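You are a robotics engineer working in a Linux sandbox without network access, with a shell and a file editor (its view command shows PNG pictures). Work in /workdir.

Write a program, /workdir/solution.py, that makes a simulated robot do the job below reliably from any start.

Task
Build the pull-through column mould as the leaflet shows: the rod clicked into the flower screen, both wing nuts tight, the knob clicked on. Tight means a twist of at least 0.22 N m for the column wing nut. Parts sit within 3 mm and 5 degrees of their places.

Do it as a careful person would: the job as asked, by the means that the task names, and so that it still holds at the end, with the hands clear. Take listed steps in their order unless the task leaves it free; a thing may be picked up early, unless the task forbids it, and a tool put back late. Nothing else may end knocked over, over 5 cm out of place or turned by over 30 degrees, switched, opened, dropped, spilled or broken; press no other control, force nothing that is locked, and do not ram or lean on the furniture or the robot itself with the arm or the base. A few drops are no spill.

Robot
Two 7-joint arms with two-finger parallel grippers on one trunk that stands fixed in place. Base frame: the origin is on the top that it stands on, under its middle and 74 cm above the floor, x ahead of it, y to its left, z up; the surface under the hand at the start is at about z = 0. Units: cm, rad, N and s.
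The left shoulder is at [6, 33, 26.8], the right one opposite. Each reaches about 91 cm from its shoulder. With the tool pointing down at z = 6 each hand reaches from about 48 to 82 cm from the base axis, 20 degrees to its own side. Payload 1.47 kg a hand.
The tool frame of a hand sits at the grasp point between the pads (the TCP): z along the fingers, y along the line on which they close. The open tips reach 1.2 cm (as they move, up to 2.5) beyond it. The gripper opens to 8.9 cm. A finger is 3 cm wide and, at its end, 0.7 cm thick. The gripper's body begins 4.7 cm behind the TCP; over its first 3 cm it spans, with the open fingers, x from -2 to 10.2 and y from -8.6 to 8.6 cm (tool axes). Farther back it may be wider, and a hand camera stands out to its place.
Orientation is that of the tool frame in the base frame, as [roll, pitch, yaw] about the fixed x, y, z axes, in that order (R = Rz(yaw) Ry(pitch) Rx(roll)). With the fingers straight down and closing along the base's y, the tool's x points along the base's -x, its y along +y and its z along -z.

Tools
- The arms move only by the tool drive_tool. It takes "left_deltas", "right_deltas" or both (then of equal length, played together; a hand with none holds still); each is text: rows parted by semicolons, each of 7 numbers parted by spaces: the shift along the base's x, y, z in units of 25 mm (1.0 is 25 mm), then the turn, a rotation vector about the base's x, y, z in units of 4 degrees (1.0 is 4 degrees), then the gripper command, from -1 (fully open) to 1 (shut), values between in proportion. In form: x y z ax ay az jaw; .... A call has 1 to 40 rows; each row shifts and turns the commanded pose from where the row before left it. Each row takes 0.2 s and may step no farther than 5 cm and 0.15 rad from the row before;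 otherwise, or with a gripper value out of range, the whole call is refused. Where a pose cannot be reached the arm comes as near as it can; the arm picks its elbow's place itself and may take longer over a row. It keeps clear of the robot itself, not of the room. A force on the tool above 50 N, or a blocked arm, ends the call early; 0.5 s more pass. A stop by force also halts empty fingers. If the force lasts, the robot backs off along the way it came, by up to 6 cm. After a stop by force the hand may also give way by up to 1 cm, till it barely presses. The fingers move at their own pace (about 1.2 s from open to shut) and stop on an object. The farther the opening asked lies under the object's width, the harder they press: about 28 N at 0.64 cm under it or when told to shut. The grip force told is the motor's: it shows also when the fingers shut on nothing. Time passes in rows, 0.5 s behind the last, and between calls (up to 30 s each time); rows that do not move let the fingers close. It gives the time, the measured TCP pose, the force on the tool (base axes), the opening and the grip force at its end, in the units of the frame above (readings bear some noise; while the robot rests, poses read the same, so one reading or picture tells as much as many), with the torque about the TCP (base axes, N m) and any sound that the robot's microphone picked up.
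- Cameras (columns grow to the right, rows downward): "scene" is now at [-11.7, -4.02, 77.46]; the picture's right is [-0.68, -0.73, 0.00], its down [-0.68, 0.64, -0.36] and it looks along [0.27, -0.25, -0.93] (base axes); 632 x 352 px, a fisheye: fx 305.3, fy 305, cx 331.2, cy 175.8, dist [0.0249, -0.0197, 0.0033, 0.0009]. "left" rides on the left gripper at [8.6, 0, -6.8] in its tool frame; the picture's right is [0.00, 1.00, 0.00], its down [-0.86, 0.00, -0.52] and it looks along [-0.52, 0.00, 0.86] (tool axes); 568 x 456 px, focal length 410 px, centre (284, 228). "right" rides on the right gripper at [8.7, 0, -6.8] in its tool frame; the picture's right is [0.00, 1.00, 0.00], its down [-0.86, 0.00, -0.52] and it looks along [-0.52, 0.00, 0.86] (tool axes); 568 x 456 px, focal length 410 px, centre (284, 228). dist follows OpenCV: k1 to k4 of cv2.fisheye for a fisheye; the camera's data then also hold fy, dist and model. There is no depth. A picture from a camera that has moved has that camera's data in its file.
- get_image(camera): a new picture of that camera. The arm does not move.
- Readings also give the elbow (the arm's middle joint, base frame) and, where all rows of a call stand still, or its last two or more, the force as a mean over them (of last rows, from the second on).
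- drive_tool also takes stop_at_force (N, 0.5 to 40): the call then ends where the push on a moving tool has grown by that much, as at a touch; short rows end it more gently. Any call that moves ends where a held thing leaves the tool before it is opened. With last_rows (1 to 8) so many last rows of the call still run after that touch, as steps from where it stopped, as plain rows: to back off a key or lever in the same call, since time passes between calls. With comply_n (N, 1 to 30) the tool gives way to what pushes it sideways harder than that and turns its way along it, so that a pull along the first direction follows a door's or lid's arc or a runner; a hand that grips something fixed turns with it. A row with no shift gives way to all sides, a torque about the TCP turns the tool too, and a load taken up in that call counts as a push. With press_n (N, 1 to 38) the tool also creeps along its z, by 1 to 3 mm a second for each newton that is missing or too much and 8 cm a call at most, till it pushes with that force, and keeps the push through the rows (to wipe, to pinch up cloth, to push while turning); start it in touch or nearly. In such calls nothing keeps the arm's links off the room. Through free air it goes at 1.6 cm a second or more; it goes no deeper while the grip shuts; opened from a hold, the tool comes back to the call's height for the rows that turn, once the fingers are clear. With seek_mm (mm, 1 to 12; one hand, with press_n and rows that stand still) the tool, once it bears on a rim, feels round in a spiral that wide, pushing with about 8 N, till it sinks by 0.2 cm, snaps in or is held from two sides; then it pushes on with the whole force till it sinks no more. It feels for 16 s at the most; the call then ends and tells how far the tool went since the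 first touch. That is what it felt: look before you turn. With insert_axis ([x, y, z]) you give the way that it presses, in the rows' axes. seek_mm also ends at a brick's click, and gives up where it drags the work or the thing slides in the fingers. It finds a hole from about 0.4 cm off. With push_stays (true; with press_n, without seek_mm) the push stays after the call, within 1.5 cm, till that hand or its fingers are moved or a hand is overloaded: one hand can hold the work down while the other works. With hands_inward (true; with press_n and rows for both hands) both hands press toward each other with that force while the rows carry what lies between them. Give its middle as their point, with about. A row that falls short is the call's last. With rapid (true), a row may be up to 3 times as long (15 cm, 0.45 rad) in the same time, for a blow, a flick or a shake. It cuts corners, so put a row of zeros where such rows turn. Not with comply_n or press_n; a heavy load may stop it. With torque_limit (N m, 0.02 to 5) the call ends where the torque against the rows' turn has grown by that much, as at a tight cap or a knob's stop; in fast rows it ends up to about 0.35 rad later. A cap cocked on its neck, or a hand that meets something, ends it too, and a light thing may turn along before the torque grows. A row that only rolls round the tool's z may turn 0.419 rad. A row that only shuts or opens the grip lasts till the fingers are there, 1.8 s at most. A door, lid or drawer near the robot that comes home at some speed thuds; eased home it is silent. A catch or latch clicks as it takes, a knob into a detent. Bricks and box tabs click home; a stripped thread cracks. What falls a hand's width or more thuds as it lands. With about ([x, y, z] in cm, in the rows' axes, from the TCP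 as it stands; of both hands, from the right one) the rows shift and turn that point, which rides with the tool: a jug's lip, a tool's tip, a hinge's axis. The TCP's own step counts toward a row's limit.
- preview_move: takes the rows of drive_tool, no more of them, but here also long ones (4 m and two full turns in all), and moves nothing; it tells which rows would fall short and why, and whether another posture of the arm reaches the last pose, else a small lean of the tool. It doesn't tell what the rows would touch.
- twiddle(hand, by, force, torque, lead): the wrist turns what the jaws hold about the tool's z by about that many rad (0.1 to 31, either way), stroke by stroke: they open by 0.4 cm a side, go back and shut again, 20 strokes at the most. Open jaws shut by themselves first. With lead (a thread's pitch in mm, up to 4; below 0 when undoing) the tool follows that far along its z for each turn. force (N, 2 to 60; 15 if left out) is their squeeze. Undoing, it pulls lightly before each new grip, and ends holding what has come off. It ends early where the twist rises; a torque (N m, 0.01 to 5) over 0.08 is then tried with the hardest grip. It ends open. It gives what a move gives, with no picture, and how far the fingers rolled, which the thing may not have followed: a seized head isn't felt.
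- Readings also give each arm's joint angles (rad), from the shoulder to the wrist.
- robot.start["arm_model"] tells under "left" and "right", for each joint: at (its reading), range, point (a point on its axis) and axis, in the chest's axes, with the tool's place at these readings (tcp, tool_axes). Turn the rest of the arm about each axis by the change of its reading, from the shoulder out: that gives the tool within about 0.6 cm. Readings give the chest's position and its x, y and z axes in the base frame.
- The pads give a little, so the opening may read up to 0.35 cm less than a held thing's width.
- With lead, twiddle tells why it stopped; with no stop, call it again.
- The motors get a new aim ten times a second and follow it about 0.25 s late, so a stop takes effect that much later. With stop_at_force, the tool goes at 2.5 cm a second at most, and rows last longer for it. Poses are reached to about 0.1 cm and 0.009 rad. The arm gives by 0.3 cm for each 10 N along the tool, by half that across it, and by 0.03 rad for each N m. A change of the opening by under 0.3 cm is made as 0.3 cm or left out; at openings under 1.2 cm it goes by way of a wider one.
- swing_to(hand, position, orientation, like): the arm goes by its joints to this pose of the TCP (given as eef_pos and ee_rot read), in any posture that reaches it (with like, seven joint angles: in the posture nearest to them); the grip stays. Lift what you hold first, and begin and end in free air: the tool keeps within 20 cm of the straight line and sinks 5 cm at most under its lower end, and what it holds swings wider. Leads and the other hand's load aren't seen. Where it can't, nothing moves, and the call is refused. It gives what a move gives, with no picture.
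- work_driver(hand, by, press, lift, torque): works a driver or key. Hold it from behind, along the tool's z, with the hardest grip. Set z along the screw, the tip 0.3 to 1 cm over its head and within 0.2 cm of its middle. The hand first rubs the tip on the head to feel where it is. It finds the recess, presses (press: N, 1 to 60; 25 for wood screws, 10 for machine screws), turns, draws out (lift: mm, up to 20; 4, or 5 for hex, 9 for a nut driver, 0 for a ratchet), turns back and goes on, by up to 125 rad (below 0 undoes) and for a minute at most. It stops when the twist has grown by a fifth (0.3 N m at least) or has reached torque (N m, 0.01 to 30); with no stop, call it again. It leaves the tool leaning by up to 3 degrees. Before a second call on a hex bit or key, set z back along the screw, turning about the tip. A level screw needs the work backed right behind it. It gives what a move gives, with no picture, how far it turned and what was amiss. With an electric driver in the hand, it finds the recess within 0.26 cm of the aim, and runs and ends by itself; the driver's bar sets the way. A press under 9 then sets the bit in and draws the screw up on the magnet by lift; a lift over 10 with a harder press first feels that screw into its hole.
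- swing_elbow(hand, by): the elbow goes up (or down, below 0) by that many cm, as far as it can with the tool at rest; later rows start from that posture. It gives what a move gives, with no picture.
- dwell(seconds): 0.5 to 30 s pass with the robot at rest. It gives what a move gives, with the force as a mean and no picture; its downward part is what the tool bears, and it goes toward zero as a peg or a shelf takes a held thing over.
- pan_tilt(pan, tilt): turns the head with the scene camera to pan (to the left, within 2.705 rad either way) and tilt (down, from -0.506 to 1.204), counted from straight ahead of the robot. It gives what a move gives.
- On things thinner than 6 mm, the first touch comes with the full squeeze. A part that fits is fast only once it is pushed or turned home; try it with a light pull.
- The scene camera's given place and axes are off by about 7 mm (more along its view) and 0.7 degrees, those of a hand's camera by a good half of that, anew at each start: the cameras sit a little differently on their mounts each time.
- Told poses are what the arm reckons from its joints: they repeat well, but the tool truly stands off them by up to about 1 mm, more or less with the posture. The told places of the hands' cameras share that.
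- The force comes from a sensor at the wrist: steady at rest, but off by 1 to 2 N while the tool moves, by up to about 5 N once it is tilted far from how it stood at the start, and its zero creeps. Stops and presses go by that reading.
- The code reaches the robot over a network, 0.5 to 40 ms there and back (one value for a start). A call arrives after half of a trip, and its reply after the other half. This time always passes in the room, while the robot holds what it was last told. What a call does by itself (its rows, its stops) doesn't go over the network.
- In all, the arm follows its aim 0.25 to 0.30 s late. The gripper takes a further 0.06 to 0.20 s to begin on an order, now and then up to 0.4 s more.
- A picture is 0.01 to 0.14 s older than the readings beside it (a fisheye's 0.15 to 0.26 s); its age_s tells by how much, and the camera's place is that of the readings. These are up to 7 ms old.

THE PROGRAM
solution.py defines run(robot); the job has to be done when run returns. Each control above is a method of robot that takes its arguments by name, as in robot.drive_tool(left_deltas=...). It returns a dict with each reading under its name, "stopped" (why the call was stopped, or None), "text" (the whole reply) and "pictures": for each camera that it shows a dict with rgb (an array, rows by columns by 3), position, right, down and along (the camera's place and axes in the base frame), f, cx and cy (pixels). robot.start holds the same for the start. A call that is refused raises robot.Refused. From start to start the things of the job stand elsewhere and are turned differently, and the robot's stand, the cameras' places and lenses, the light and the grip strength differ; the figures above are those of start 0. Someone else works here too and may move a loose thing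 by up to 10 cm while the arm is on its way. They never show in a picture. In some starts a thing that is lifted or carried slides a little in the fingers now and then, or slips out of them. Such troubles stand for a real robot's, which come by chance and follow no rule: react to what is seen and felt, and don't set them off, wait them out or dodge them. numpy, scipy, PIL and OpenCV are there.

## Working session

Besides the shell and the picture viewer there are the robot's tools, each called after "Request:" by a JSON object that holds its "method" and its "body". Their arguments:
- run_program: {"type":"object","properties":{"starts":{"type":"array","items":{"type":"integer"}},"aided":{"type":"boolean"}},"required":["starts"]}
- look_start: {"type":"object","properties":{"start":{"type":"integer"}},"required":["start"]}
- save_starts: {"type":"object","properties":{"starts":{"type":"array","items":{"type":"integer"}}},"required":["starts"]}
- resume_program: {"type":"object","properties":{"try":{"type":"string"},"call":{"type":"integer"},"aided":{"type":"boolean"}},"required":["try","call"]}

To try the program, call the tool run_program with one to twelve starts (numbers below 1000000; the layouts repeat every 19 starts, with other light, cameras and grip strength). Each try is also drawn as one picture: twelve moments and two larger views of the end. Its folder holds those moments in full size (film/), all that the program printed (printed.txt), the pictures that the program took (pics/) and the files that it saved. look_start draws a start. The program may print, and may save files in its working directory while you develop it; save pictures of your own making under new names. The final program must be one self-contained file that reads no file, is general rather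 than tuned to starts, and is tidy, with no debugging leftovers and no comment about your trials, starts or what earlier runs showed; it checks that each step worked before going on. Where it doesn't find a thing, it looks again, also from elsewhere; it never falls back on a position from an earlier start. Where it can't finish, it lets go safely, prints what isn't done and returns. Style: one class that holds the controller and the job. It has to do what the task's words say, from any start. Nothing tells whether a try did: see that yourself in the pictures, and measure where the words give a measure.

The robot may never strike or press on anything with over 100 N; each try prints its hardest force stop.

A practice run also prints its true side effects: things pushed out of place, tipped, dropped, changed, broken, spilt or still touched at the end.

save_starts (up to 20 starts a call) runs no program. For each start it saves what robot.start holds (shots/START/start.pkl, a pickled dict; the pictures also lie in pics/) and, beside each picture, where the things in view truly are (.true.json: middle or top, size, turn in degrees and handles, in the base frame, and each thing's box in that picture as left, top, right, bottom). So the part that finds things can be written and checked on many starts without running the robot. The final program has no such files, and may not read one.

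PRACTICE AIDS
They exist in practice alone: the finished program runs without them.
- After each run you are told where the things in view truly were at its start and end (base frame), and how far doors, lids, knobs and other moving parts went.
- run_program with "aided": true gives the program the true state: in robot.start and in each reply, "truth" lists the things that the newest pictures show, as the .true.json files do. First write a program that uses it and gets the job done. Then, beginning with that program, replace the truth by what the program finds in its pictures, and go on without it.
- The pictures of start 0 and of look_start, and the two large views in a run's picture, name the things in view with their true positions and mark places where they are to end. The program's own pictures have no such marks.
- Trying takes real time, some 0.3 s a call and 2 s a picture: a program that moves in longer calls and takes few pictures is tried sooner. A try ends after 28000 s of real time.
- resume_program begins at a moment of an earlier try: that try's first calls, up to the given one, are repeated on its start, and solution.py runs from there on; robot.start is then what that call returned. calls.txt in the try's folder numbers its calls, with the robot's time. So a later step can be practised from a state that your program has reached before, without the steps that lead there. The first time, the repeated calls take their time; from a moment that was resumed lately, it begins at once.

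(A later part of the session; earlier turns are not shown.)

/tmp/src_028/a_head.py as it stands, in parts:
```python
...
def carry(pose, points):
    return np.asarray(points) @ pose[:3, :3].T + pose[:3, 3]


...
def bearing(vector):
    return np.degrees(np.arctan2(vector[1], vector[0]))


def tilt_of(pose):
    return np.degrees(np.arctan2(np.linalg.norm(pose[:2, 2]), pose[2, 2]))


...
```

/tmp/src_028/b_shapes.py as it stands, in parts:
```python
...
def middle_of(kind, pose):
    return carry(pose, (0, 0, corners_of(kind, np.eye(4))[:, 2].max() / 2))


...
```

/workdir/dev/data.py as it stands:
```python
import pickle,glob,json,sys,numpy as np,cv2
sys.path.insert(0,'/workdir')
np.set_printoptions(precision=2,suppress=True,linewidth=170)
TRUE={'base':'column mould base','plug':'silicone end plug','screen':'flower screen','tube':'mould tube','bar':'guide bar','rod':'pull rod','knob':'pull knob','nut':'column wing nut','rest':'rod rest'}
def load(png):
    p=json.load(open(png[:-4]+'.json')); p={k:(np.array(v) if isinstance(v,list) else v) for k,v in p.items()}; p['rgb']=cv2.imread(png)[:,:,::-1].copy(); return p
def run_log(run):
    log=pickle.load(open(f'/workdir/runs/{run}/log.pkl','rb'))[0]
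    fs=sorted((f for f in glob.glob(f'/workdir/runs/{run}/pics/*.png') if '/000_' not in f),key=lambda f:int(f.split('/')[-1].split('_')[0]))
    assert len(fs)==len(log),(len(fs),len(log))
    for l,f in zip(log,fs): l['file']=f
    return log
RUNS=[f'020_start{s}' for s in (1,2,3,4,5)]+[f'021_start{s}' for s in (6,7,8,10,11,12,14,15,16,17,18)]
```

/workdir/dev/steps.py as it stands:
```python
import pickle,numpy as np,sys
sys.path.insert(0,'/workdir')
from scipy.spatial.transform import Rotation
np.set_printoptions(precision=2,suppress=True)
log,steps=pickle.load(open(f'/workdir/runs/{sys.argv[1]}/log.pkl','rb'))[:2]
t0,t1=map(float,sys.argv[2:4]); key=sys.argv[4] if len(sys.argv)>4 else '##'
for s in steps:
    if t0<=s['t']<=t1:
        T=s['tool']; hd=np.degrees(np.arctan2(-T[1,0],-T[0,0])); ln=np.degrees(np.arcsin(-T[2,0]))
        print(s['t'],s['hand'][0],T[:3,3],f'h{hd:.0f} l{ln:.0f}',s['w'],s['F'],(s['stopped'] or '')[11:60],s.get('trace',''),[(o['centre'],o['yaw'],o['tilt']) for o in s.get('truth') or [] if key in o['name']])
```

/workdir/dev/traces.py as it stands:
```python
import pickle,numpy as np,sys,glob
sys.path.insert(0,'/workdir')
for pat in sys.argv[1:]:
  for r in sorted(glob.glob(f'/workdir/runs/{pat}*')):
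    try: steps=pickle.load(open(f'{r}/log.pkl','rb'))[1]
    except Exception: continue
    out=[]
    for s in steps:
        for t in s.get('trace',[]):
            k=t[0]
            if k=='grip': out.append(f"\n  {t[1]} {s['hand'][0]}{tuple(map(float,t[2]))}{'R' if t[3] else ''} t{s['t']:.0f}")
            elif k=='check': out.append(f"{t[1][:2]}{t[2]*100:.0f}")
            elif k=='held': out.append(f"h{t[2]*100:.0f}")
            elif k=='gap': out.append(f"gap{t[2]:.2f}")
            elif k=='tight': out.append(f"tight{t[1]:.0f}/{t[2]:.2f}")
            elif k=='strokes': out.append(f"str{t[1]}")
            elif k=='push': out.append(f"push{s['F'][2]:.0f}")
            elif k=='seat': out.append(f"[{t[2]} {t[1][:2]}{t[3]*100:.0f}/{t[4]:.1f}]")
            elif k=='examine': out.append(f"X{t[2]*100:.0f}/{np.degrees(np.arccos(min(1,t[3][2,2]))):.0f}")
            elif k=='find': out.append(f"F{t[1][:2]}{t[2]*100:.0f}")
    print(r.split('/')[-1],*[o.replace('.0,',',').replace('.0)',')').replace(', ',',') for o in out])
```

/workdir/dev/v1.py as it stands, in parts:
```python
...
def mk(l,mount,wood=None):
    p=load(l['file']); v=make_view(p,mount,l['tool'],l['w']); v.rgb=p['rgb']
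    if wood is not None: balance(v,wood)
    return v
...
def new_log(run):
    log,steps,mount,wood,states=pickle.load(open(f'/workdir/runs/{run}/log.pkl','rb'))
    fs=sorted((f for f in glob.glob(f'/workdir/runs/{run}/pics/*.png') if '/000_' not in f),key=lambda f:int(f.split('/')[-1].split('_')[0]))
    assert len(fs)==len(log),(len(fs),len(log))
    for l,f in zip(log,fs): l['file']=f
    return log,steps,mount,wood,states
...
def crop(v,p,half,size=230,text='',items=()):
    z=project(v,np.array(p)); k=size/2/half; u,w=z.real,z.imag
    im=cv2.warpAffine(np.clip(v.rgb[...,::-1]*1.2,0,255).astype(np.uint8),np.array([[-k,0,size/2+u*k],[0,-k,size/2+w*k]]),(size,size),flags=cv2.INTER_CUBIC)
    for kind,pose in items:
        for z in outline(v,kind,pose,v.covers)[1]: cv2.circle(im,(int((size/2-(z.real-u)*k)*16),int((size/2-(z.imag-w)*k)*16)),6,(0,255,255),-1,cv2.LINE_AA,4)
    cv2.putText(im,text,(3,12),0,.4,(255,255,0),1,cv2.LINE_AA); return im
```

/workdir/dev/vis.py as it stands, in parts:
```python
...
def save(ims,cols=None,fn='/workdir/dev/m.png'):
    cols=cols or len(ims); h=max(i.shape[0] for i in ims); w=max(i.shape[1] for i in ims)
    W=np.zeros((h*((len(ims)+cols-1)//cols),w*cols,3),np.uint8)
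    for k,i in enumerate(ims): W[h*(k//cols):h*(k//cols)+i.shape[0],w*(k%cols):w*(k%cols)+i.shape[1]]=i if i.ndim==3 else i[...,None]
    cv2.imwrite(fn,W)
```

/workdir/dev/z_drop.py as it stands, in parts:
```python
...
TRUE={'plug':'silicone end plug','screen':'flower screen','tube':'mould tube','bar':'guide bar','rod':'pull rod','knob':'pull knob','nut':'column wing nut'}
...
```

```bash
cd /workdir/dev; python3 traces.py 028_start9 | sed -n 4,5p | cut -c1-900; python3 steps.py 028_start9 150 320 rod | cut -c1-210 | grep -v "^\s*\[" | grep -v "^ " | awk 'NR%1==0' | cut -c1-200 | head -70
```

```text
  rod r(0,0) t153 re75 ro83 re75 ro85 h78 h69 ba84 h65 ba83 gap2.03 gap2.03 h71 ba80 gap2.08 gap2.08 h67 ba84 gap2.18 gap2.18 h60 ba78 gap1.30 gap1.32 h65 ba81 gap1.24 gap1.18 h62 ba79 gap1.80 gap1.53 h55 ba75 gap1.62 gap1.62 h59 ba78 gap1.95 gap1.95 h58 ba77 gap2.06 gap2.06 h62 ba76 gap2.94 gap2.94 h61 ba78 gap4.40 gap4.40 h52 ba73 gap4.96 gap4.97 h55 ba80 gap7.17 gap7.18 h41 ba80 gap2.01 gap1.97 h24 ba84 gap-0.55 push3 ro33 
  tube r(25,0) t316 tu31 tu28 h39 h38 ba30 h41 ba50 gap2.01 gap1.99 h40 ba52 gap2.04 gap2.02 h36 ba52 gap2.07 gap1.99 h34 ba52 gap2.04 gap2.02 h37 ba54 gap2.08 gap2.05 h34 ba52 gap2.02 gap1.99 h34 ba53 gap2.08 gap2.07 h34 ba53 gap2.10 gap2.06 h34 ba52 gap2.05 gap2.02 h35 ba53 gap2.06 gap2.04 h35 ba55 gap2.07 gap2.05 h34 ba53 gap2.02 gap2.01 h34 ba54 gap2.04 gap2.03 h33 ba51 gap2.01 gap2.00 h34 ba51 gap2.07 gap2.03 h35 ba53 gap2.01 gap2.00 h34 ba54 gap2.05 gap2.02 h36 ba52 gap2.05 gap2.04 h38 ba52 gap2.03 gap2.04 gap-0.01 tu38 Ftu42 X55/0 
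151.0 r [19.91 -8.61  6.3 ] h-71 l-1 2.76 [0.0, 0.1, 0.1]   [([45.1, 0.5, 9.0], -103.0, 0), ([45.1, 0.5, 1.8], -103.0, 0)]
151.9 r [19.93 -8.58  9.82] h-71 l-1 2.76 [0.0, 0.2, -0.2]   [([45.1, 0.5, 9.0], -103.0, 0), ([45.1, 0.5, 1.8], -103.0, 0)]
152.7 r [19.91 -8.59  9.84] h-71 l-1 2.76 [0.0, 0.2, -0.2]  [('check', 'screen', np.float64(0.7640079670743537), array([[-0.33, -0.94,  0.  , 19.89],
154.0 r [19.91 -8.59  9.83] h-71 l-1 3.15 [0.0, 0.2, -0.4]   [([45.1, 0.5, 9.0], -103.0, 0), ([45.1, 0.5, 1.8], -103.0, 0)]
158.6 r [41.46  0.22 22.99] h-127 l-0 3.15 [0.0, -0.1, 0.0]   [([45.1, 0.5, 9.0], -103.0, 0), ([45.1, 0.5, 1.8], -103.0, 0)]
159.7 r [45.04  0.63 21.86] h-135 l-0 3.15 [0.1, 0.0, 0.4]   [([45.1, 0.5, 9.0], -103.0, 0), ([45.1, 0.5, 1.8], -103.0, 0)]
160.5 r [45.04  0.59 21.83] h-135 l-0 3.15 [-0.1, 0.2, 0.0]  [('check', 'rest', np.float64(0.7534404735396134), array([[ 1.  ,  0.  ,  0.  , 45.17],
161.4 r [45.17  0.57 20.91] h-135 l-0 3.15 [0.2, -0.1, 0.1]   [([45.1, 0.5, 9.0], -103.0, 0), ([45.1, 0.5, 1.8], -103.0, 0)]
163.8 r [45.13  0.56 16.52] h-135 l-0 3.15 [-0.2, 0.3, -0.4]   [([45.1, 0.5, 9.0], -103.0, 0), ([45.1, 0.5, 1.8], -103.0, 0)]
164.6 r [45.13  0.56 16.32] h-135 l-0 3.15 [-0.1, 0.2, -0.1]   [([45.1, 0.5, 9.0], -103.0, 0), ([45.1, 0.5, 1.8], -103.0, 0)]
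165.3 r [45.15  0.57 16.22] h-135 l-0 3.15 [0.1, 0.1, 0.1]   [([45.1, 0.5, 9.0], -103.0, 0), ([45.1, 0.5, 1.8], -103.0, 0)]
166.1 r [45.16  0.58 16.23] h-135 l-0 3.15 [0.0, 0.3, -0.1]  [('check', 'rest', np.float64(0.7540248817147502), array([[ 1.  ,  0.  ,  0.  , 45.17],
167.6 r [45.16  0.58 16.22] h-135 l-0 0.81 [0.2, 0.1, -0.2]   [([45.1, 0.5, 9.0], -103.0, 0), ([45.1, 0.5, 1.8], -103.0, 0)]
169.4 r [45.21  0.58 20.79] h-135 l-0 0.81 [-0.1, -0.1, -0.5]   [([45.1, 0.6, 13.6], -103.0, 0), ([45.1, 0.5, 1.8], -103.0, 0)]
170.1 r [45.19  0.59 20.76] h-135 l-0 0.81 [-0.1, 0.0, -0.6]  [('held', 'rod', np.float64(0.7775338225863052), array([[ 1.  ,  0.  ,  0.  , 45.12],
174.6 r [22.6  -6.72 35.21] h-118 l-0 0.81 [0.2, 0.2, -0.5]   [([22.5, -6.8, 28.0], -81.0, 0), ([45.1, 0.5, 1.8], -103.0, 0)]
176.4 r [20.02 -8.55 25.05] h-115 l-1 0.81 [0.0, 0.0, -0.3]   [([20.0, -8.6, 17.8], -78.0, 0), ([45.1, 0.5, 1.8], -103.0, 0)]
177.1 r [20.01 -8.59 25.08] h-116 l-0 0.81 [-0.3, 0.2, -0.3]  [('held', 'rod', np.float64(0.6876469759991148), array([[ 0.94, -0.33, -0.  , 19.99],
178.3 r [19.96 -8.55 20.38] h-116 l-1 0.81 [0.2, -0.2, -0.4]   [([19.9, -8.6, 13.2], -79.0, 0), ([45.1, 0.5, 1.8], -103.0, 0)]
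179.0 r [19.98 -8.57 20.05] h-116 l-0 0.81 [0.1, 0.1, -0.2]   [([19.9, -8.6, 12.8], -78.0, 0), ([45.1, 0.5, 1.8], -103.0, 0)]
179.8 r [19.98 -8.56 20.08] h-116 l-0 0.81 [0.0, 0.1, -0.1]  [('held', 'rod', np.float64(0.6516932502003654), array([[ 0.94, -0.33, -0.  , 19.97],
180.7 r [20.01 -8.51 19.62] h-115 l-0 0.81 [-0.4, -0.5, 3.7]   [([19.9, -8.5, 12.4], -78.0, 0), ([45.1, 0.5, 1.8], -103.0, 0)]
181.5 r [20.03 -8.49 19.61] h-115 l-1 0.81 [-0.1, -0.5, 7.2]   [([20.0, -8.5, 12.4], -78.0, 0), ([45.1, 0.5, 1.8], -103.0, 0)]
182.2 r [20.02 -8.62 19.63] h-115 l-1 0.81 [-0.1, 0.4, 8.1]   [([20.0, -8.6, 12.4], -78.0, 0), ([45.1, 0.5, 1.8], -103.0, 0)]
183.0 r [20.02 -8.47 19.59] h-115 l-0 0.81 [0.8, 0.4, 11.2]   [([19.9, -8.5, 12.4], -78.0, 0), ([45.1, 0.5, 1.8], -103.0, 0)]
183.8 r [20.05 -8.54 19.51] h-115 l-0 0.81 [-0.5, 0.3, 13.7]   [([20.0, -8.6, 12.3], -78.0, 0), ([45.1, 0.5, 1.8], -103.0, 0)]
185.0 r [20.1  -8.49 19.53] h-116 l0 0.81 [-0.5, -0.7, 1.3] row 3 (right hand): the force on the tool changed [('gap', 'rod', np.float64(2.0299307598100547))] [([20.0, -8.6, 12.3], -78.0, 0), ([45.1, 
186.3 r [20.14 -8.42 19.53] h-116 l-0 0.81 [0.0, -0.4, 1.0] row 4 (right hand): the force on the tool changed [('gap', 'rod', np.float64(2.02982401378982))] [([20.0, -8.5, 12.3], -77.0, 1), ([45.1, 0.
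187.3 r [19.94 -8.65 20.19] h-116 l-0 0.81 [0.0, -0.2, -0.6]   [([19.8, -8.7, 13.0], -77.0, 1), ([45.1, 0.5, 1.8], -103.0, 0)]
188.1 r [19.95 -8.65 20.18] h-116 l-0 0.81 [0.2, 0.1, -0.7]  [('held', 'rod', np.float64(0.7067291287527072), array([[ 0.94, -0.33,  0.  , 19.84],
189.1 r [20.03 -8.63 19.84] h-115 l-1 0.81 [-0.8, -0.9, 11.1]   [([19.9, -8.7, 12.6], -77.0, 1), ([45.1, 0.5, 1.8], -103.0, 0)]
189.9 r [19.92 -8.68 19.44] h-115 l-1 0.81 [-0.9, -0.3, 9.9]   [([19.9, -8.7, 12.3], -75.0, 0), ([45.1, 0.5, 1.8], -103.0, 0)]
190.6 r [19.96 -8.7  19.44] h-115 l-1 0.81 [-0.7, -0.2, 12.3]   [([19.9, -8.7, 12.3], -76.0, 0), ([45.1, 0.5, 1.8], -103.0, 0)]
191.4 r [19.87 -8.77 19.45] h-115 l-1 0.81 [0.0, 0.2, 13.6]   [([19.9, -8.8, 12.3], -75.0, 0), ([45.1, 0.5, 1.8], -103.0, 0)]
192.2 r [20.01 -8.62 19.42] h-115 l-0 0.81 [-0.5, 0.2, 17.1]   [([19.9, -8.7, 12.3], -75.0, 0), ([45.1, 0.5, 1.8], -103.0, 0)]
193.2 r [20.05 -8.58 19.45] h-115 l-0 0.81 [-0.4, -0.2, 1.2] row 3 (right hand): the force on the tool changed [('gap', 'rod', np.float64(2.0802264831341564))] [([20.0, -8.7, 12.3], -75.0, 0), ([45.1,
194.6 r [20.07 -8.58 19.45] h-115 l-0 0.81 [0.2, 0.2, 0.7] row 4 (right hand): the force on the tool changed [('gap', 'rod', np.float64(2.0802485970419546))] [([20.0, -8.7, 12.3], -75.0, 1), ([45.1, 0
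195.6 r [19.9  -8.79 20.16] h-115 l-0 0.81 [0.0, 0.1, -0.9]   [([19.8, -8.8, 13.0], -75.0, 1), ([45.1, 0.5, 1.8], -103.0, 0)]
196.4 r [19.9  -8.78 20.16] h-115 l-0 0.81 [0.0, -0.1, -0.9]  [('held', 'rod', np.float64(0.671428311448086), array([[ 0.94, -0.34,  0.  , 19.79],
197.5 r [20.05 -8.38 19.45] h-115 l-0 0.81 [-0.7, -1.1, 4.7]   [([19.9, -8.5, 12.3], -75.0, 1), ([45.1, 0.5, 1.8], -103.0, 0)]
198.2 r [20.14 -8.36 19.45] h-115 l-0 0.81 [-1.7, -1.6, 10.5]   [([20.0, -8.5, 12.3], -75.0, 1), ([45.1, 0.5, 1.8], -103.0, 0)]
199.0 r [20.13 -8.35 19.44] h-115 l-0 0.81 [-1.6, -1.4, 11.3]   [([20.0, -8.5, 12.3], -75.0, 1), ([45.1, 0.5, 1.8], -103.0, 0)]
199.8 r [20.14 -8.36 19.43] h-115 l-1 0.81 [-1.6, -1.3, 14.4]   [([20.0, -8.5, 12.3], -75.0, 1), ([45.1, 0.5, 1.8], -103.0, 0)]
200.6 r [20.16 -8.39 19.42] h-115 l-1 0.81 [-1.9, -1.1, 17.7]   [([20.1, -8.5, 12.3], -75.0, 1), ([45.1, 0.5, 1.8], -103.0, 0)]
201.8 r [20.21 -8.35 19.46] h-115 l-1 0.81 [-0.1, -0.3, 1.5] row 3 (right hand): the force on the tool changed [('gap', 'rod', np.float64(2.180282920329447))] [([20.1, -8.4, 12.3], -75.0, 1), ([45.1, 
203.1 r [20.23 -8.35 19.46] h-115 l-1 0.81 [0.1, 0.3, 1.0] row 4 (right hand): the force on the tool changed [('gap', 'rod', np.float64(2.1809786337718085))] [([20.1, -8.4, 12.3], -75.0, 1), ([45.1, 0
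204.1 r [20.04 -8.41 20.1 ] h-116 l0 0.81 [0.0, 0.0, -0.6]   [([19.9, -8.6, 13.0], -75.0, 2), ([45.1, 0.5, 1.8], -103.0, 0)]
204.9 r [20.05 -8.41 20.1 ] h-116 l0 0.81 [-0.1, 0.0, -0.6]  [('held', 'rod', np.float64(0.6029076817841996), array([[ 0.94, -0.33,  0.  , 19.95],
205.8 r [20.1  -8.64 19.75] h-116 l-0 0.81 [-0.4, 0.0, 7.2]   [([19.9, -8.8, 12.7], -75.0, 2), ([45.1, 0.5, 1.8], -103.0, 0)]
206.6 r [20.23 -8.65 19.75] h-116 l-0 0.81 [-1.3, -0.1, 12.5]   [([20.0, -8.8, 12.6], -75.0, 2), ([45.1, 0.5, 1.8], -103.0, 0)]
207.3 r [20.23 -8.6  19.74] h-116 l-1 0.81 [-0.9, -0.1, 17.6]   [([20.0, -8.8, 12.6], -75.0, 3), ([45.1, 0.5, 1.8], -103.0, 0)]
208.1 r [20.22 -8.6  19.74] h-116 l-1 0.81 [-0.6, 0.0, 22.3]   [([20.0, -8.8, 12.6], -75.0, 3), ([45.1, 0.5, 1.8], -103.0, 0)]
208.9 r [20.16 -8.66 19.72] h-116 l-1 0.81 [-0.5, 0.1, 27.1]   [([20.0, -8.8, 12.6], -75.0, 2), ([45.1, 0.5, 1.8], -103.0, 0)]
210.6 r [20.09 -8.83 18.73] h-116 l-1 0.75 [-0.4, -0.5, 2.1] row 6 (right hand): the force on the tool changed [('gap', 'rod', np.float64(1.3019181416595402))] [([20.0, -9.0, 12.7], -72.0, 2), ([45.1,
212.1 r [20.15 -8.69 18.75] h-116 l-1 0.75 [0.0, 0.3, 1.3] row 5 (right hand): the force on the tool changed [('gap', 'rod', np.float64(1.3224992171630068))] [([20.0, -8.9, 12.7], -72.0, 3), ([45.1, 0
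213.3 r [20.06 -8.84 19.95] h-116 l0 0.75 [0.1, -0.1, -0.8]   [([19.9, -9.1, 13.9], -71.0, 4), ([45.1, 0.5, 1.8], -103.0, 0)]
214.1 r [20.05 -8.86 19.98] h-116 l0 0.75 [0.3, 0.0, -0.9]  [('held', 'rod', np.float64(0.6527867631362594), array([[ 0.94, -0.33,  0.  , 19.95],
215.2 r [19.95 -8.38 18.73] h-116 l0 0.75 [0.1, -1.2, 10.6]   [([19.7, -8.7, 12.7], -71.0, 5), ([45.1, 0.5, 1.8], -103.0, 0)]
215.9 r [19.98 -8.17 18.69] h-116 l-0 0.75 [0.3, -0.9, 17.0]   [([19.8, -8.6, 12.6], -71.0, 5), ([45.1, 0.5, 1.8], -103.0, 0)]
216.7 r [19.95 -8.18 18.68] h-116 l-1 0.75 [0.3, -0.1, 21.8]   [([19.8, -8.5, 12.6], -71.0, 5), ([45.1, 0.5, 1.8], -103.0, 0)]
217.5 r [19.92 -8.23 18.66] h-116 l-1 0.75 [0.2, 0.5, 28.9]   [([19.8, -8.6, 12.6], -71.0, 5), ([45.1, 0.5, 1.8], -103.0, 0)]
218.2 r [19.81 -8.72 17.53] h-115 l0 0.75 [0.5, -0.9, 19.4]   [([19.7, -8.9, 12.6], -71.0, 2), ([45.1, 0.5, 1.8], -103.0, 0)]
219.4 r [19.85 -8.63 17.48] h-115 l0 0.75 [0.0, -0.2, -0.5] row 3 (right hand): the force on the tool changed [('gap', 'rod', np.float64(1.2382689290584272))] [([19.7, -8.8, 12.7], -70.0, 2), ([45.1, 
220.9 r [19.91 -8.6  17.42] h-115 l0 0.75 [0.3, -0.1, 0.9] row 5 (right hand): the force on the tool changed [('gap', 'rod', np.float64(1.1782689290584303))] [([19.7, -8.8, 12.7], -70.0, 3), ([45.1, 0
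222.1 r [19.78 -8.48 18.81] h-115 l-0 0.75 [-0.1, 0.1, -0.6]   [([19.6, -8.7, 14.1], -70.0, 3), ([45.1, 0.5, 1.8], -103.0, 0)]
222.9 r [19.79 -8.48 18.79] h-116 l-0 0.75 [0.0, 0.0, -0.6]  [('held', 'rod', np.float64(0.6229173953670722), array([[ 0.94, -0.33, -0.  , 19.75],
224.0 r [20.14 -8.49 17.37] h-115 l-0 0.75 [-1.2, -0.5, 8.6]   [([20.0, -8.7, 12.7], -70.0, 3), ([45.1, 0.5, 1.8], -103.0, 0)]
224.8 r [20.18 -8.42 17.36] h-115 l-1 0.75 [-1.1, -0.7, 13.1]   [([20.0, -8.7, 12.6], -70.0, 3), ([45.1, 0.5, 1.8], -103.0, 0)]
225.5 r [20.28 -8.5  17.35] h-115 l-1 0.75 [-0.9, 0.0, 16.2]   [([20.1, -8.7, 12.6], -70.0, 3), ([45.1, 0.5, 1.8], -103.0, 0)]
226.4 r [20.23 -8.42 17.33] h-116 l-1 0.75 [-0.1, 0.1, 20.9]   [([20.1, -8.6, 12.6], -71.0, 3), ([45.1, 0.5, 1.8], -103.0, 0)]
```

```bash
cd /workdir/dev; cat > t32.py <<'E'
from v1 import *
np.set_printoptions(precision=2,suppress=True)
import sys
for pat in sys.argv[1:]:
  for r in sorted(glob.glob(f'/workdir/runs/{pat}*')):
    try: log,steps,mount,wood,states=new_log(r.split('/')[-1])
    except Exception as e: continue
    out=[]
    for s in steps:
        for t in s.get('trace',[]):
            if t[0]=='held' and t[1]=='rod':
                o=[o for o in s['truth'] if o['name']==TRUE['rod']]
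                if o: out.append(f"{middle_of('rod',t[3])[2]-o[0]['centre'][2]:.2f}/{t[2]*100:.0f}")
        if s['heard']: out.append(s['heard'])
    print(r.split('/')[-1],*out[:8])
E
python3 t32.py 022 025 027 028
```

```text
022_start10 -0.03/78 -0.08/66 -0.09/65 snap
022_start11 -0.04/69 0.02/60 -0.01/61 snap thud
022_start13 -0.04/77 -0.06/64 -0.04/65 snap snap
022_start16 -0.07/78 -0.06/62 0.04/56 snap snap
022_start17 -0.03/78 -0.03/59 -0.04/55 snap thud
022_start4 -0.00/54 0.01/64 -0.00/60 snap snap
022_start8 thud
022_start9 0.01/74 -0.04/68 -0.01/66 snap snap
025_start0 0.05/32 0.01/27 0.01/79 0.02/81 -0.02/80 snap snap
025_start1 -0.47/27 -0.08/40
025_start12 -0.01/58 0.04/53 -0.09/58 -0.06/80 -0.00/81 snap snap
025_start5 -0.53/38 1.31/50 1.28/44 1.22/47 1.29/52 1.21/50 1.23/52 1.23/52
027_start0 thud -0.05/78 -0.09/77 -0.04/74
027_start1 -0.04/70 -0.04/78 -0.03/79 snap
027_start14
027_start2 thud -0.08/82 -0.11/65 -0.03/53 snap
027_start5 thud 0.04/54 0.05/60 0.06/66 snap snap
027_start7 thud -0.05/78 -0.05/75 -0.06/77 snap snap
028_start10 thud -0.01/79 -0.04/72 -0.05/72 snap thud snap
028_start11 0.01/69 -0.05/59 0.04/59 snap snap
028_start17 0.04/79 -0.01/57 -0.00/48 snap thud
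028_start50 -0.16/39 -0.06/66 -0.02/69 snap snap
028_start51 0.02/80 -0.04/66 -0.04/66 snap snap
028_start52 -0.03/81 -0.04/59 -0.01/58 snap snap
028_start53 -0.05/78 -0.04/68 -0.03/70 snap snap
028_start54 -0.02/77 -0.06/70 -0.04/60 snap snap
028_start55 -0.05/76 -0.07/68 0.03/64 snap snap
028_start56 0.04/66 0.00/62 0.02/58 snap
028_start8 -0.00/77 -0.04/52 -0.11/50 snap snap
028_start9 -0.03/78 2.07/69 2.18/65 snap 2.21/71 2.28/67 2.07/60 2.24/65
```

```bash
cd /workdir/dev; cat > t33.py <<'E'
from v1 import *
np.set_printoptions(precision=2,suppress=True)
ims=[]
for r in ['028_start9','028_start8']:
    log,steps,mount,wood,states=new_log(r)
    L=[l for l in log if l['load'] and l['load'][0]=='rod'][:3]
    for l in L:
        v=mk(l,mount[l['hand']],wood[l['hand']])
        p=[t[3] for t in steps[l['step']].get('trace',[]) if t[0]=='held'][0]
        ims.append(crop(v,carry(p,(0,0,3)),70,400,items=[('rod',p)]))
save(ims,3)
E
grep -n "def save" -A8 vis.py; python3 t33.py
```

```text
23:def save(ims,cols=None,fn='/workdir/dev/m.png'):
24-    cols=cols or len(ims); h=max(i.shape[0] for i in ims); w=max(i.shape[1] for i in ims)
25-    W=np.zeros((h*((len(ims)+cols-1)//cols),w*cols,3),np.uint8)
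26-    for k,i in enumerate(ims): W[h*(k//cols):h*(k//cols)+i.shape[0],w*(k%cols):w*(k%cols)+i.shape[1]]=i if i.ndim==3 else i[...,None]
27-    cv2.imwrite(fn,W)
```

View /workdir/dev/m.png

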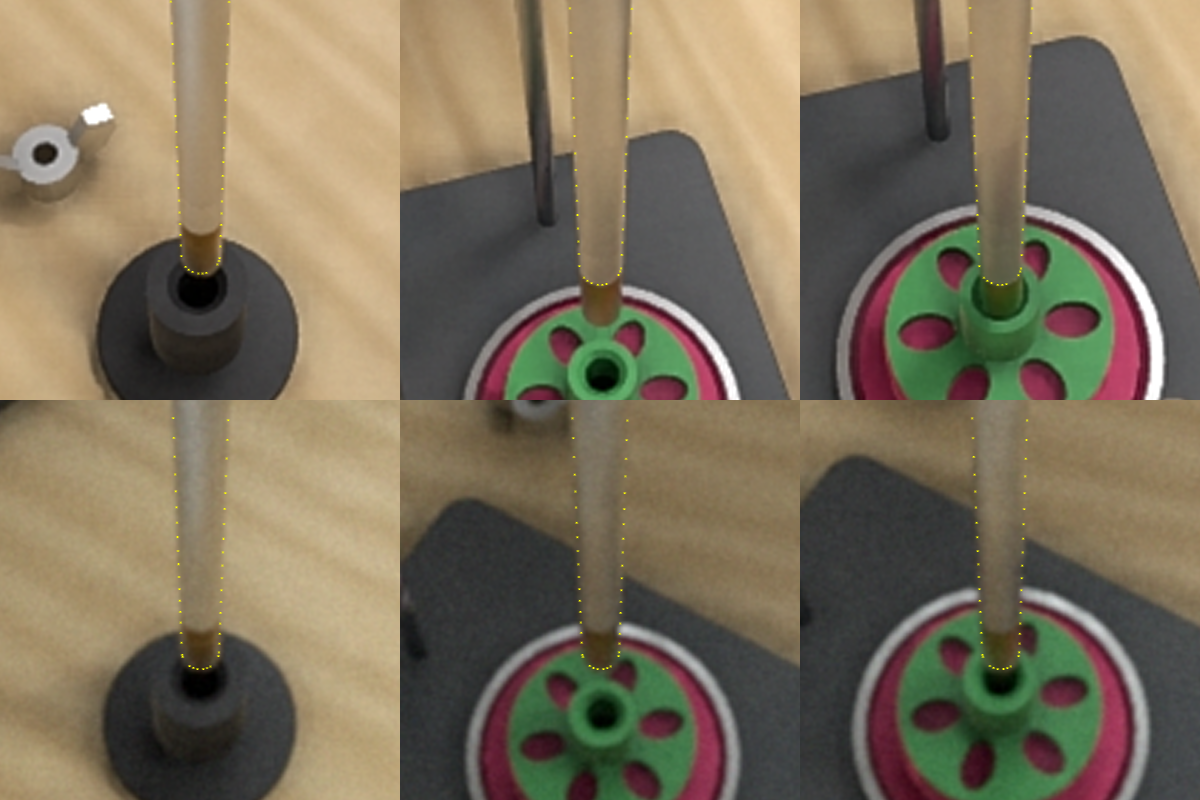

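```bash
cd /workdir/dev; cat ../runs/028_start17/printed.txt; python3 traces.py 028_start17 | sed -n '8,60p' | cut -c1-200; python3 slips.py ../runs/028* ../runs/022* ../runs/021* | grep -v "w1.2->1.2" | cut -c1-170 | head -50
```

```text
HEARD thud 748.5
Trying again: the knob slipped out of the fingers.
Trying again: could not get hold of the knob.
Trying again: could not get hold of the knob.
Stopped: the knob slipped out of the fingers. Not done: knob.
done 7 3646
  second nut r(0,0) t541 se54 se75 h55 h70 ba70 h69 ba71 gap0.01 se62 se61 str12 se62 tight60/0.38 se51 
  knob r(18,0) t728 kn58 kn58 h57 Fkn38 X53/88 
  knob r(-60,0,0.9)R t783 kn72 kn58 gap-0.01 Fkn60 X76/nan 
  knob r(-140,0,0.33)R t856 kn1 Fkn59 X76/180 
  knob r(-140,0,0.33)R t909 kn30 kn28 gap-0.03 Fkn46 X57/88 
  knob r(-50,0,0.9)R t986 kn67 kn42 gap0.02 Fkn61 X76/180 
  knob r(-140,0,0.33)R t1055 kn31 kn26 gap-0.04 Fkn40 X57/88 
  knob r(-50,0,0.9)R t1136 kn79 kn83 gap-0.03 Fkn57 X76/nan 
  knob r(-140,0,0.33)R t1211 kn34 kn23 Fkn57 X76/180 
  knob r(-140,0,0.33)R t1268 kn35 kn26 gap-0.01 Fkn47 X55/88 
  knob r(-50,0,0.9)R t1348 kn73 kn44 gap0.01 Fkn61 X77/180 
  knob r(-140,0,0.33)R t1425 kn34 kn24 gap-0.02 Fkn44 X56/88 Fkn45 X55/88 
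  knob r(-50,0,0.9)R t1544 kn82 kn56 gap0.01 Fkn62 X76/180 
  knob r(-140,0,0.33)R t1618 kn32 kn24 Fkn59 X75/180 
  knob r(-140,0,0.33)R t1676 kn35 kn22 Fkn59 X76/180 
  knob r(-140,0,0.33)R t1735 kn33 kn26 gap-0.04 Fkn44 X54/88 
  knob r(-50,0,0.9)R t1818 kn68 kn44 gap0.00 Fkn60 X76/180 
  knob r(-140,0,0.33)R t1891 kn33 kn30 gap-0.03 Fkn44 X58/88 
  knob r(-50,0,0.9)R t1969 kn79 kn65 gap0.01 Fkn57 X76/180 
  knob r(-140,0,0.33)R t2044 kn33 kn22 Fkn59 X76/nan 
  knob r(-140,0,0.33)R t2105 kn33 kn25 gap-0.02 Fkn43 X55/88 
  knob r(-50,0,0.9)R t2186 kn70 kn44 gap0.00 Fkn58 X77/180 Fkn61 X77/180 
  knob r(-140,0,0.33)R t2298 kn32 kn24 gap-0.01 Fkn44 X58/88 
  knob r(-50,0,0.9)R t2377 kn80 kn63 gap-0.02 Fkn56 X77/180 
  knob r(-140,0,0.33)R t2450 kn32 kn26 gap-0.00 Fkn43 X55/88 
  knob r(-50,0,0.9)R t2535 kn72 kn39
028_start10 held 164 
  plug t96.6-98.2 (+10.8) d=10.0 w4.72->3.93 g26.7 tool [ 33. -34.  18.]->[ 33. -34.  15.] obj [33.1, -33.9, 2.4] tilt 0 stopped 
  second nut t510.6-513.9 (+2.4) d=7.4 w1.55->0.0 g27.7 tool [ 20. -33.   7.]->[ 26. -16.   9.] obj [25.1, -19.1, 1.0] tilt 0 stopped
028_start11 held 156
028_start17 held 429 
  knob t745.9-748.5 (+2.3) d=19.7 w2.65->0.0 g27.6 tool [ 15. -24.   8.]->[ 34. -25.  20.] obj [40.1, -16.0, 1.8] tilt 142 stopped 
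  knob t2556.8-2558.8 (+1.5) d=7.1 w2.67->0.0 g28.0 tool [33.  1.  7.]->[32.  1.  8.] obj [37.2, -2.8, 1.3] tilt 88 stopped
028_start50 held 160
028_start51 held 174
028_start52 held 176
028_start53 held 165
028_start54 held 174 
  second nut t489.8-491.8 (+2.4) d=12.0 w1.6->0.0 g28.0 tool [ 30. -28.   7.]->[ 32. -21.  15.] obj [31.6, -22.6, 1.0] tilt 0 stopped
028_start55 held 172
028_start56 held 142 
  plug t91.2-92.1 (+6.8) d=0.4 w4.66->4.59 g25.8 tool [15.  1. 20.]->[15.  1. 18.] obj [15.4, 1.2, 15.3] tilt 6  
  plug t99.7-101.2 (+15.3) d=0.5 w4.59->3.74 g23.7 tool [15.  1.  6.]->[15.  1.  6.] obj [15.5, 1.1, 3.0] tilt 10 stopped 
  rod t158.8-160.4 (+0.0) d=0.6 w0.81->0.81 g27.9 tool [28. -9. 16.]->[28. -9. 21.] obj [28.3, -8.9, 13.0] tilt 1  
  tube t197.4-199.2 (+2.3) d=6.9 w5.77->4.77 g25.8 tool [39.  6. 16.]->[32.  6. 17.] obj [36.7, 6.8, 6.0] tilt 0 stopped
028_start8 held 175 
  bar t287.6-291.3 (+2.3) d=0.4 w2.21->2.21 g28.5 tool [ 27. -12.   7.]->[ 33. -30.  28.] obj [34.0, -27.0, 25.0] tilt 4 
028_start9 held 744 
  rod t208.9-210.6 (+41.3) d=1.1 w0.81->0.75 g27.9 tool [20. -9. 20.]->[20. -9. 19.] obj [20.0, -9.0, 12.7] tilt 2 stopped 
  rod t217.5-218.2 (+49.9) d=1.2 w0.75->0.75 g27.8 tool [20. -8. 19.]->[20. -9. 18.] obj [19.7, -8.9, 12.6] tilt 2  
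  rod t227.2-228.3 (+59.6) d=0.8 w0.75->0.75 g27.6 tool [20. -8. 17.]->[20. -9. 17.] obj [20.1, -8.7, 13.0] tilt 2 stopped 
  rod t264.6-266.1 (+97.0) d=0.3 w0.75->0.75 g28.3 tool [20. -9. 17.]->[20. -8. 16.] obj [20.0, -8.4, 12.7] tilt 11  
  rod t266.1-266.9 (+98.5) d=0.3 w0.75->0.75 g27.9 tool [20. -8. 16.]->[20. -7. 16.] obj [19.9, -8.4, 12.8] tilt 12 stopped 
  rod t273.6-275.5 (+106.0) d=0.7 w0.75->0.75 g28.2 tool [20. -8. 17.]->[21. -7. 16.] obj [19.9, -9.0, 12.6] tilt 18 stopped 
  rod t275.5-276.6 (+107.9) d=0.4 w0.75->0.75 g27.9 tool [21. -7. 16.]->[21. -7. 16.] obj [20.0, -8.9, 12.5] tilt 20 stopped 
  rod t286.4-287.4 (+118.8) d=0.3 w0.75->0.72 g28.1 tool [20. -8. 16.]->[21. -7. 16.] obj [19.6, -9.2, 12.4] tilt 24 stopped 
  rod t295.9-298.2 (+128.3) d=2.0 w0.72->0.72 g28.2 tool [20. -9. 16.]->[20. -9.  9.] obj [18.0, -13.4, 7.3] tilt 54  
  rod t309.6-312.7 (+142.0) d=1.0 w0.72->0.72 g27.7 tool [20. -9.  9.]->[20. -8.  6.] obj [18.3, -12.9, 5.6] tilt 68  
  tube t601.3-603.4 (+2.3) d=13.9 w5.79->4.8 g26.1 tool [23. 10. 16.]->[23.  6. 25.] obj [24.3, 6.8, 6.0] tilt 0 stopped 
  tube t825.7-830.3 (+170.7) d=0.6 w5.67->5.67 g23.7 tool [21. -7. 19.]->[31.  5. 17.] obj [31.6, 4.5, 10.6] tilt 0 
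022_start10 held 126 
  second nut t488.1-489.3 (+0.0) d=3.7 w1.55->0.0 g27.7 tool [ 20. -33.   3.]->[ 20. -33.   7.] obj [20.2, -34.3, 1.0] tilt 0 stopped
022_start11 held 58 
  tube t197.5-199.9 (+2.3) d=21.8 w5.75->4.72 g27.0 tool [ 48. -10.  16.]->[ 48. -10.  33.] obj [54.3, -8.5, 6.6] tilt 34 stopped
022_start13 held 155
022_start16 held 171
022_start17 held 65 
  tube t198.6-202.1 (+2.3) d=29.8 w5.81->4.75 g26.3 tool [28. -6. 16.]->[31. -8. 37.] obj [37.5, 2.5, 3.4] tilt 87 stopped
022_start4 held 185
022_start8 held 8 
  plug t79.5-84.9 (+2.4) d=20.6 w4.76->3.91 g26.8 tool [ 10. -11.   8.]->[ 31. -23.  23.] obj [24.3, -19.7, 1.8] tilt 145 stopped
022_start9 held 181 
  tube t187.0-188.7 (+2.3) d=14.1 w5.76->4.83 g24.9 tool [36. 15. 16.]->[36. 15. 26.] obj [36.7, 15.2, 6.1] tilt 1 stopped 
  tube t208.2-209.8 (+0.0) d=4.5 w5.73->4.83 g23.7 tool [36. 15. 12.]->[36. 14. 16.] obj [36.8, 15.2, 6.0] tilt 0 stopped
021_start10 held 54 
  tube t150.0-151.6 (+0.0) d=2.8 w5.75->5.67 g24.0 tool [ 38. -16.  10.]->[ 38. -16.  15.] obj [37.9, -16.2, 7.8] tilt 1 /workdir/dev/traces.py:19: RuntimeWarning: invalid value encountered in arccos
  elif k=='examine': out.append(f"X{t[2]*100:.0f}/{np.degrees(np.arccos(min(1,t[3][2,2]))):.0f}")
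```

```bash
cd /workdir/dev; for r in 56 52 51; do cat ../runs/028_start$r/printed.txt; python3 traces.py 028_start$r | cut -c1-250; done
```

```text
Trying again: the plug slipped out of the fingers.
Trying again: the tube slipped out of the fingers.
Trying again: the second nut does not come tight on the bar.
Trying again: the second nut is not on its post.
Trying again: the second nut is not on its post.
Stopped: the second nut is not on its post. Not done: second nut, knob.
done 6 1314
028_start56 Fba64 Fpl73 Fsc61 Fkn43 Fba56 Fre47 Ftu35 Ffi36 Fse30 
  plug r(0,0) t62 pl72 pl74 h61 h65 ba79 h45 ba79 pl83 
  screen r(0,0) t111 sc77 sc69 h73 h81 ba81 h73 ba87 gap-0.06 sc81 
  rod r(0,0) t144 re72 ro83 re74 ro54 h66 h62 ba77 h58 ba75 gap-0.01 push14 ro57 
  tube r(-25,0) t183 tu55 tu49 h53 Ftu47 X48/0 
  tube r(-25,0) t232 tu56 tu51 h55 h52 ba56 h60 ba53 gap0.01 tu75 
  bar r(-10,-3) t278 ba78 ba74 h65 h59 ba62 h61 ba69 gap0.07 ba81 
  first nut r(0,0) t328 fi60 fi78 h54 h62 ba69 h62 ba70 gap-0.05 fi59 fi58 str12 fi61 tight51/0.34 fi58 
  second nut r(26,0) t512 se59 se59 h48 h59 ba52 h56 ba51 gap-0.02 se59 se67 str12 se50 tight55/0.43 se33 se39 se20 se42 se19 se41 se20
Trying again: the second nut does not come tight on the bar.
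done 8 1420
028_start52 Fba70 Fpl75 Fsc66 Fkn54 Fba62 Fre47 Ftu37 Ffi38 Fse34 
  plug r(0,0) t65 pl74 pl75 h64 h59 ba81 h67 ba74 gap-0.01 push14 pl60 
  screen r(0,0) t115 sc84 sc81 h70 h79 ba84 h74 ba89 gap-0.08 sc82 
  rod r(0,0) t153 re74 ro84 re73 ro87 h81 h59 ba86 h58 ba86 gap0.05 push16 ro67 
  tube r(-25,0) t194 tu57 tu49 h56 h55 ba70 h60 ba72 gap1.69 gap0.02 tu72 
  bar r(18,0) t235 ba80 ba76 h70 h78 ba78 h78 ba84 gap0.02 ba78 
  first nut r(0,0) t277 fi61 fi76 h68 h66 ba70 h64 ba71 gap0.02 fi60 fi60 str12 fi63 tight51/0.37 fi62 
  second nut r(0,0) t463 se60 se74 h68 h65 ba76 h65 ba75 gap0.01 se63 se64 str12 se60 tight49/0.35 se38 se45 se45 str1 se64 tight12/0.40 se62 
  knob l(0,0) t782 kn67 kn67 h65 h65 ba80 h60 ba80 gap0.01 push20 kn68
done 8 1408
028_start51 Fba67 Fpl75 Fsc68 Fkn50 Fba68 Fre52 Ftu45 Ffi36 Fse32 
  plug r(0,0) t62 pl82 pl80 h64 h66 ba83 h74 ba70 gap-0.08 push10 pl68 
  screen r(0,0) t110 sc1 Fsc66 X82/0 
  screen r(0,0) t153 sc80 sc76 h80 h77 ba81 h75 ba87 gap-0.07 sc83 
  rod r(0,0) t193 re75 ro85 re75 ro81 h80 h66 ba84 h66 ba83 gap-0.01 push14 ro83 
  tube r(-25,0) t232 tu61 tu52 h55 h54 ba66 h62 ba68 gap2.06 gap2.06 h61 ba67 gap-0.03 tu78 
  bar r(-10,-3) t282 ba76 ba77 h71 h75 ba76 h72 ba76 gap0.01 ba80 
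  first nut r(0,0) t320 fi65 fi79 h71 h67 ba76 h68 ba77 gap-0.02 fi65 fi67 str12 fi73 tight98/0.43 fi54 
  second nut r(-26,0) t533 se70 se74 h67 h70 ba29 h68 ba67 gap0.87 gap-0.16 se73 se64 str12 se69 tight57/0.35 se61 
  knob r(0,0) t734 kn68 kn65 h63 h64 ba82 h65 ba82 gap0.03 push18 kn72
```

```bash
cd /workdir/dev; cat > t34.py <<'E'
from v1 import *
np.set_printoptions(precision=2,suppress=True)
ims=[]
r='028_start17'
log,steps,mount,wood,states=new_log(r)
n=0
for i,l in enumerate(log):
    tr=[t for t in steps[l['step']].get('trace',[]) if t[0]=='examine']
    if tr and n<4:
        n+=1; p=tr[0][3]
        print(l['t'],tilt_of(p),bearing(p[:3,2]),[(o['centre'],o['tilt'],o['yaw']) for o in l['truth'] if o['name']==TRUE['knob']])
        for k in log[i-3:i+1]:
            v=mk(k,mount[k['hand']],wood[k['hand']])
            ims.append(crop(v,middle_of('knob',p),32,280,items=[('knob',p)]))
save(ims,4)
E
python3 t34.py
```

```text
782.8 87.99999999999807 65.35331983185105 [([39.4, -17.7, 1.3], 86, -9.0)]
856.4 179.99999999994267 -101.96875427404774 [([33.0, -2.1, 1.4], 0, -1.0)]
909.3 179.9999999999427 48.24159527987168 [([35.8, 7.3, 1.4], 0, -1.0)]
986.4 87.99999999999922 149.38877745070545 [([33.6, 0.8, 1.3], 88, 54.0)]
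```

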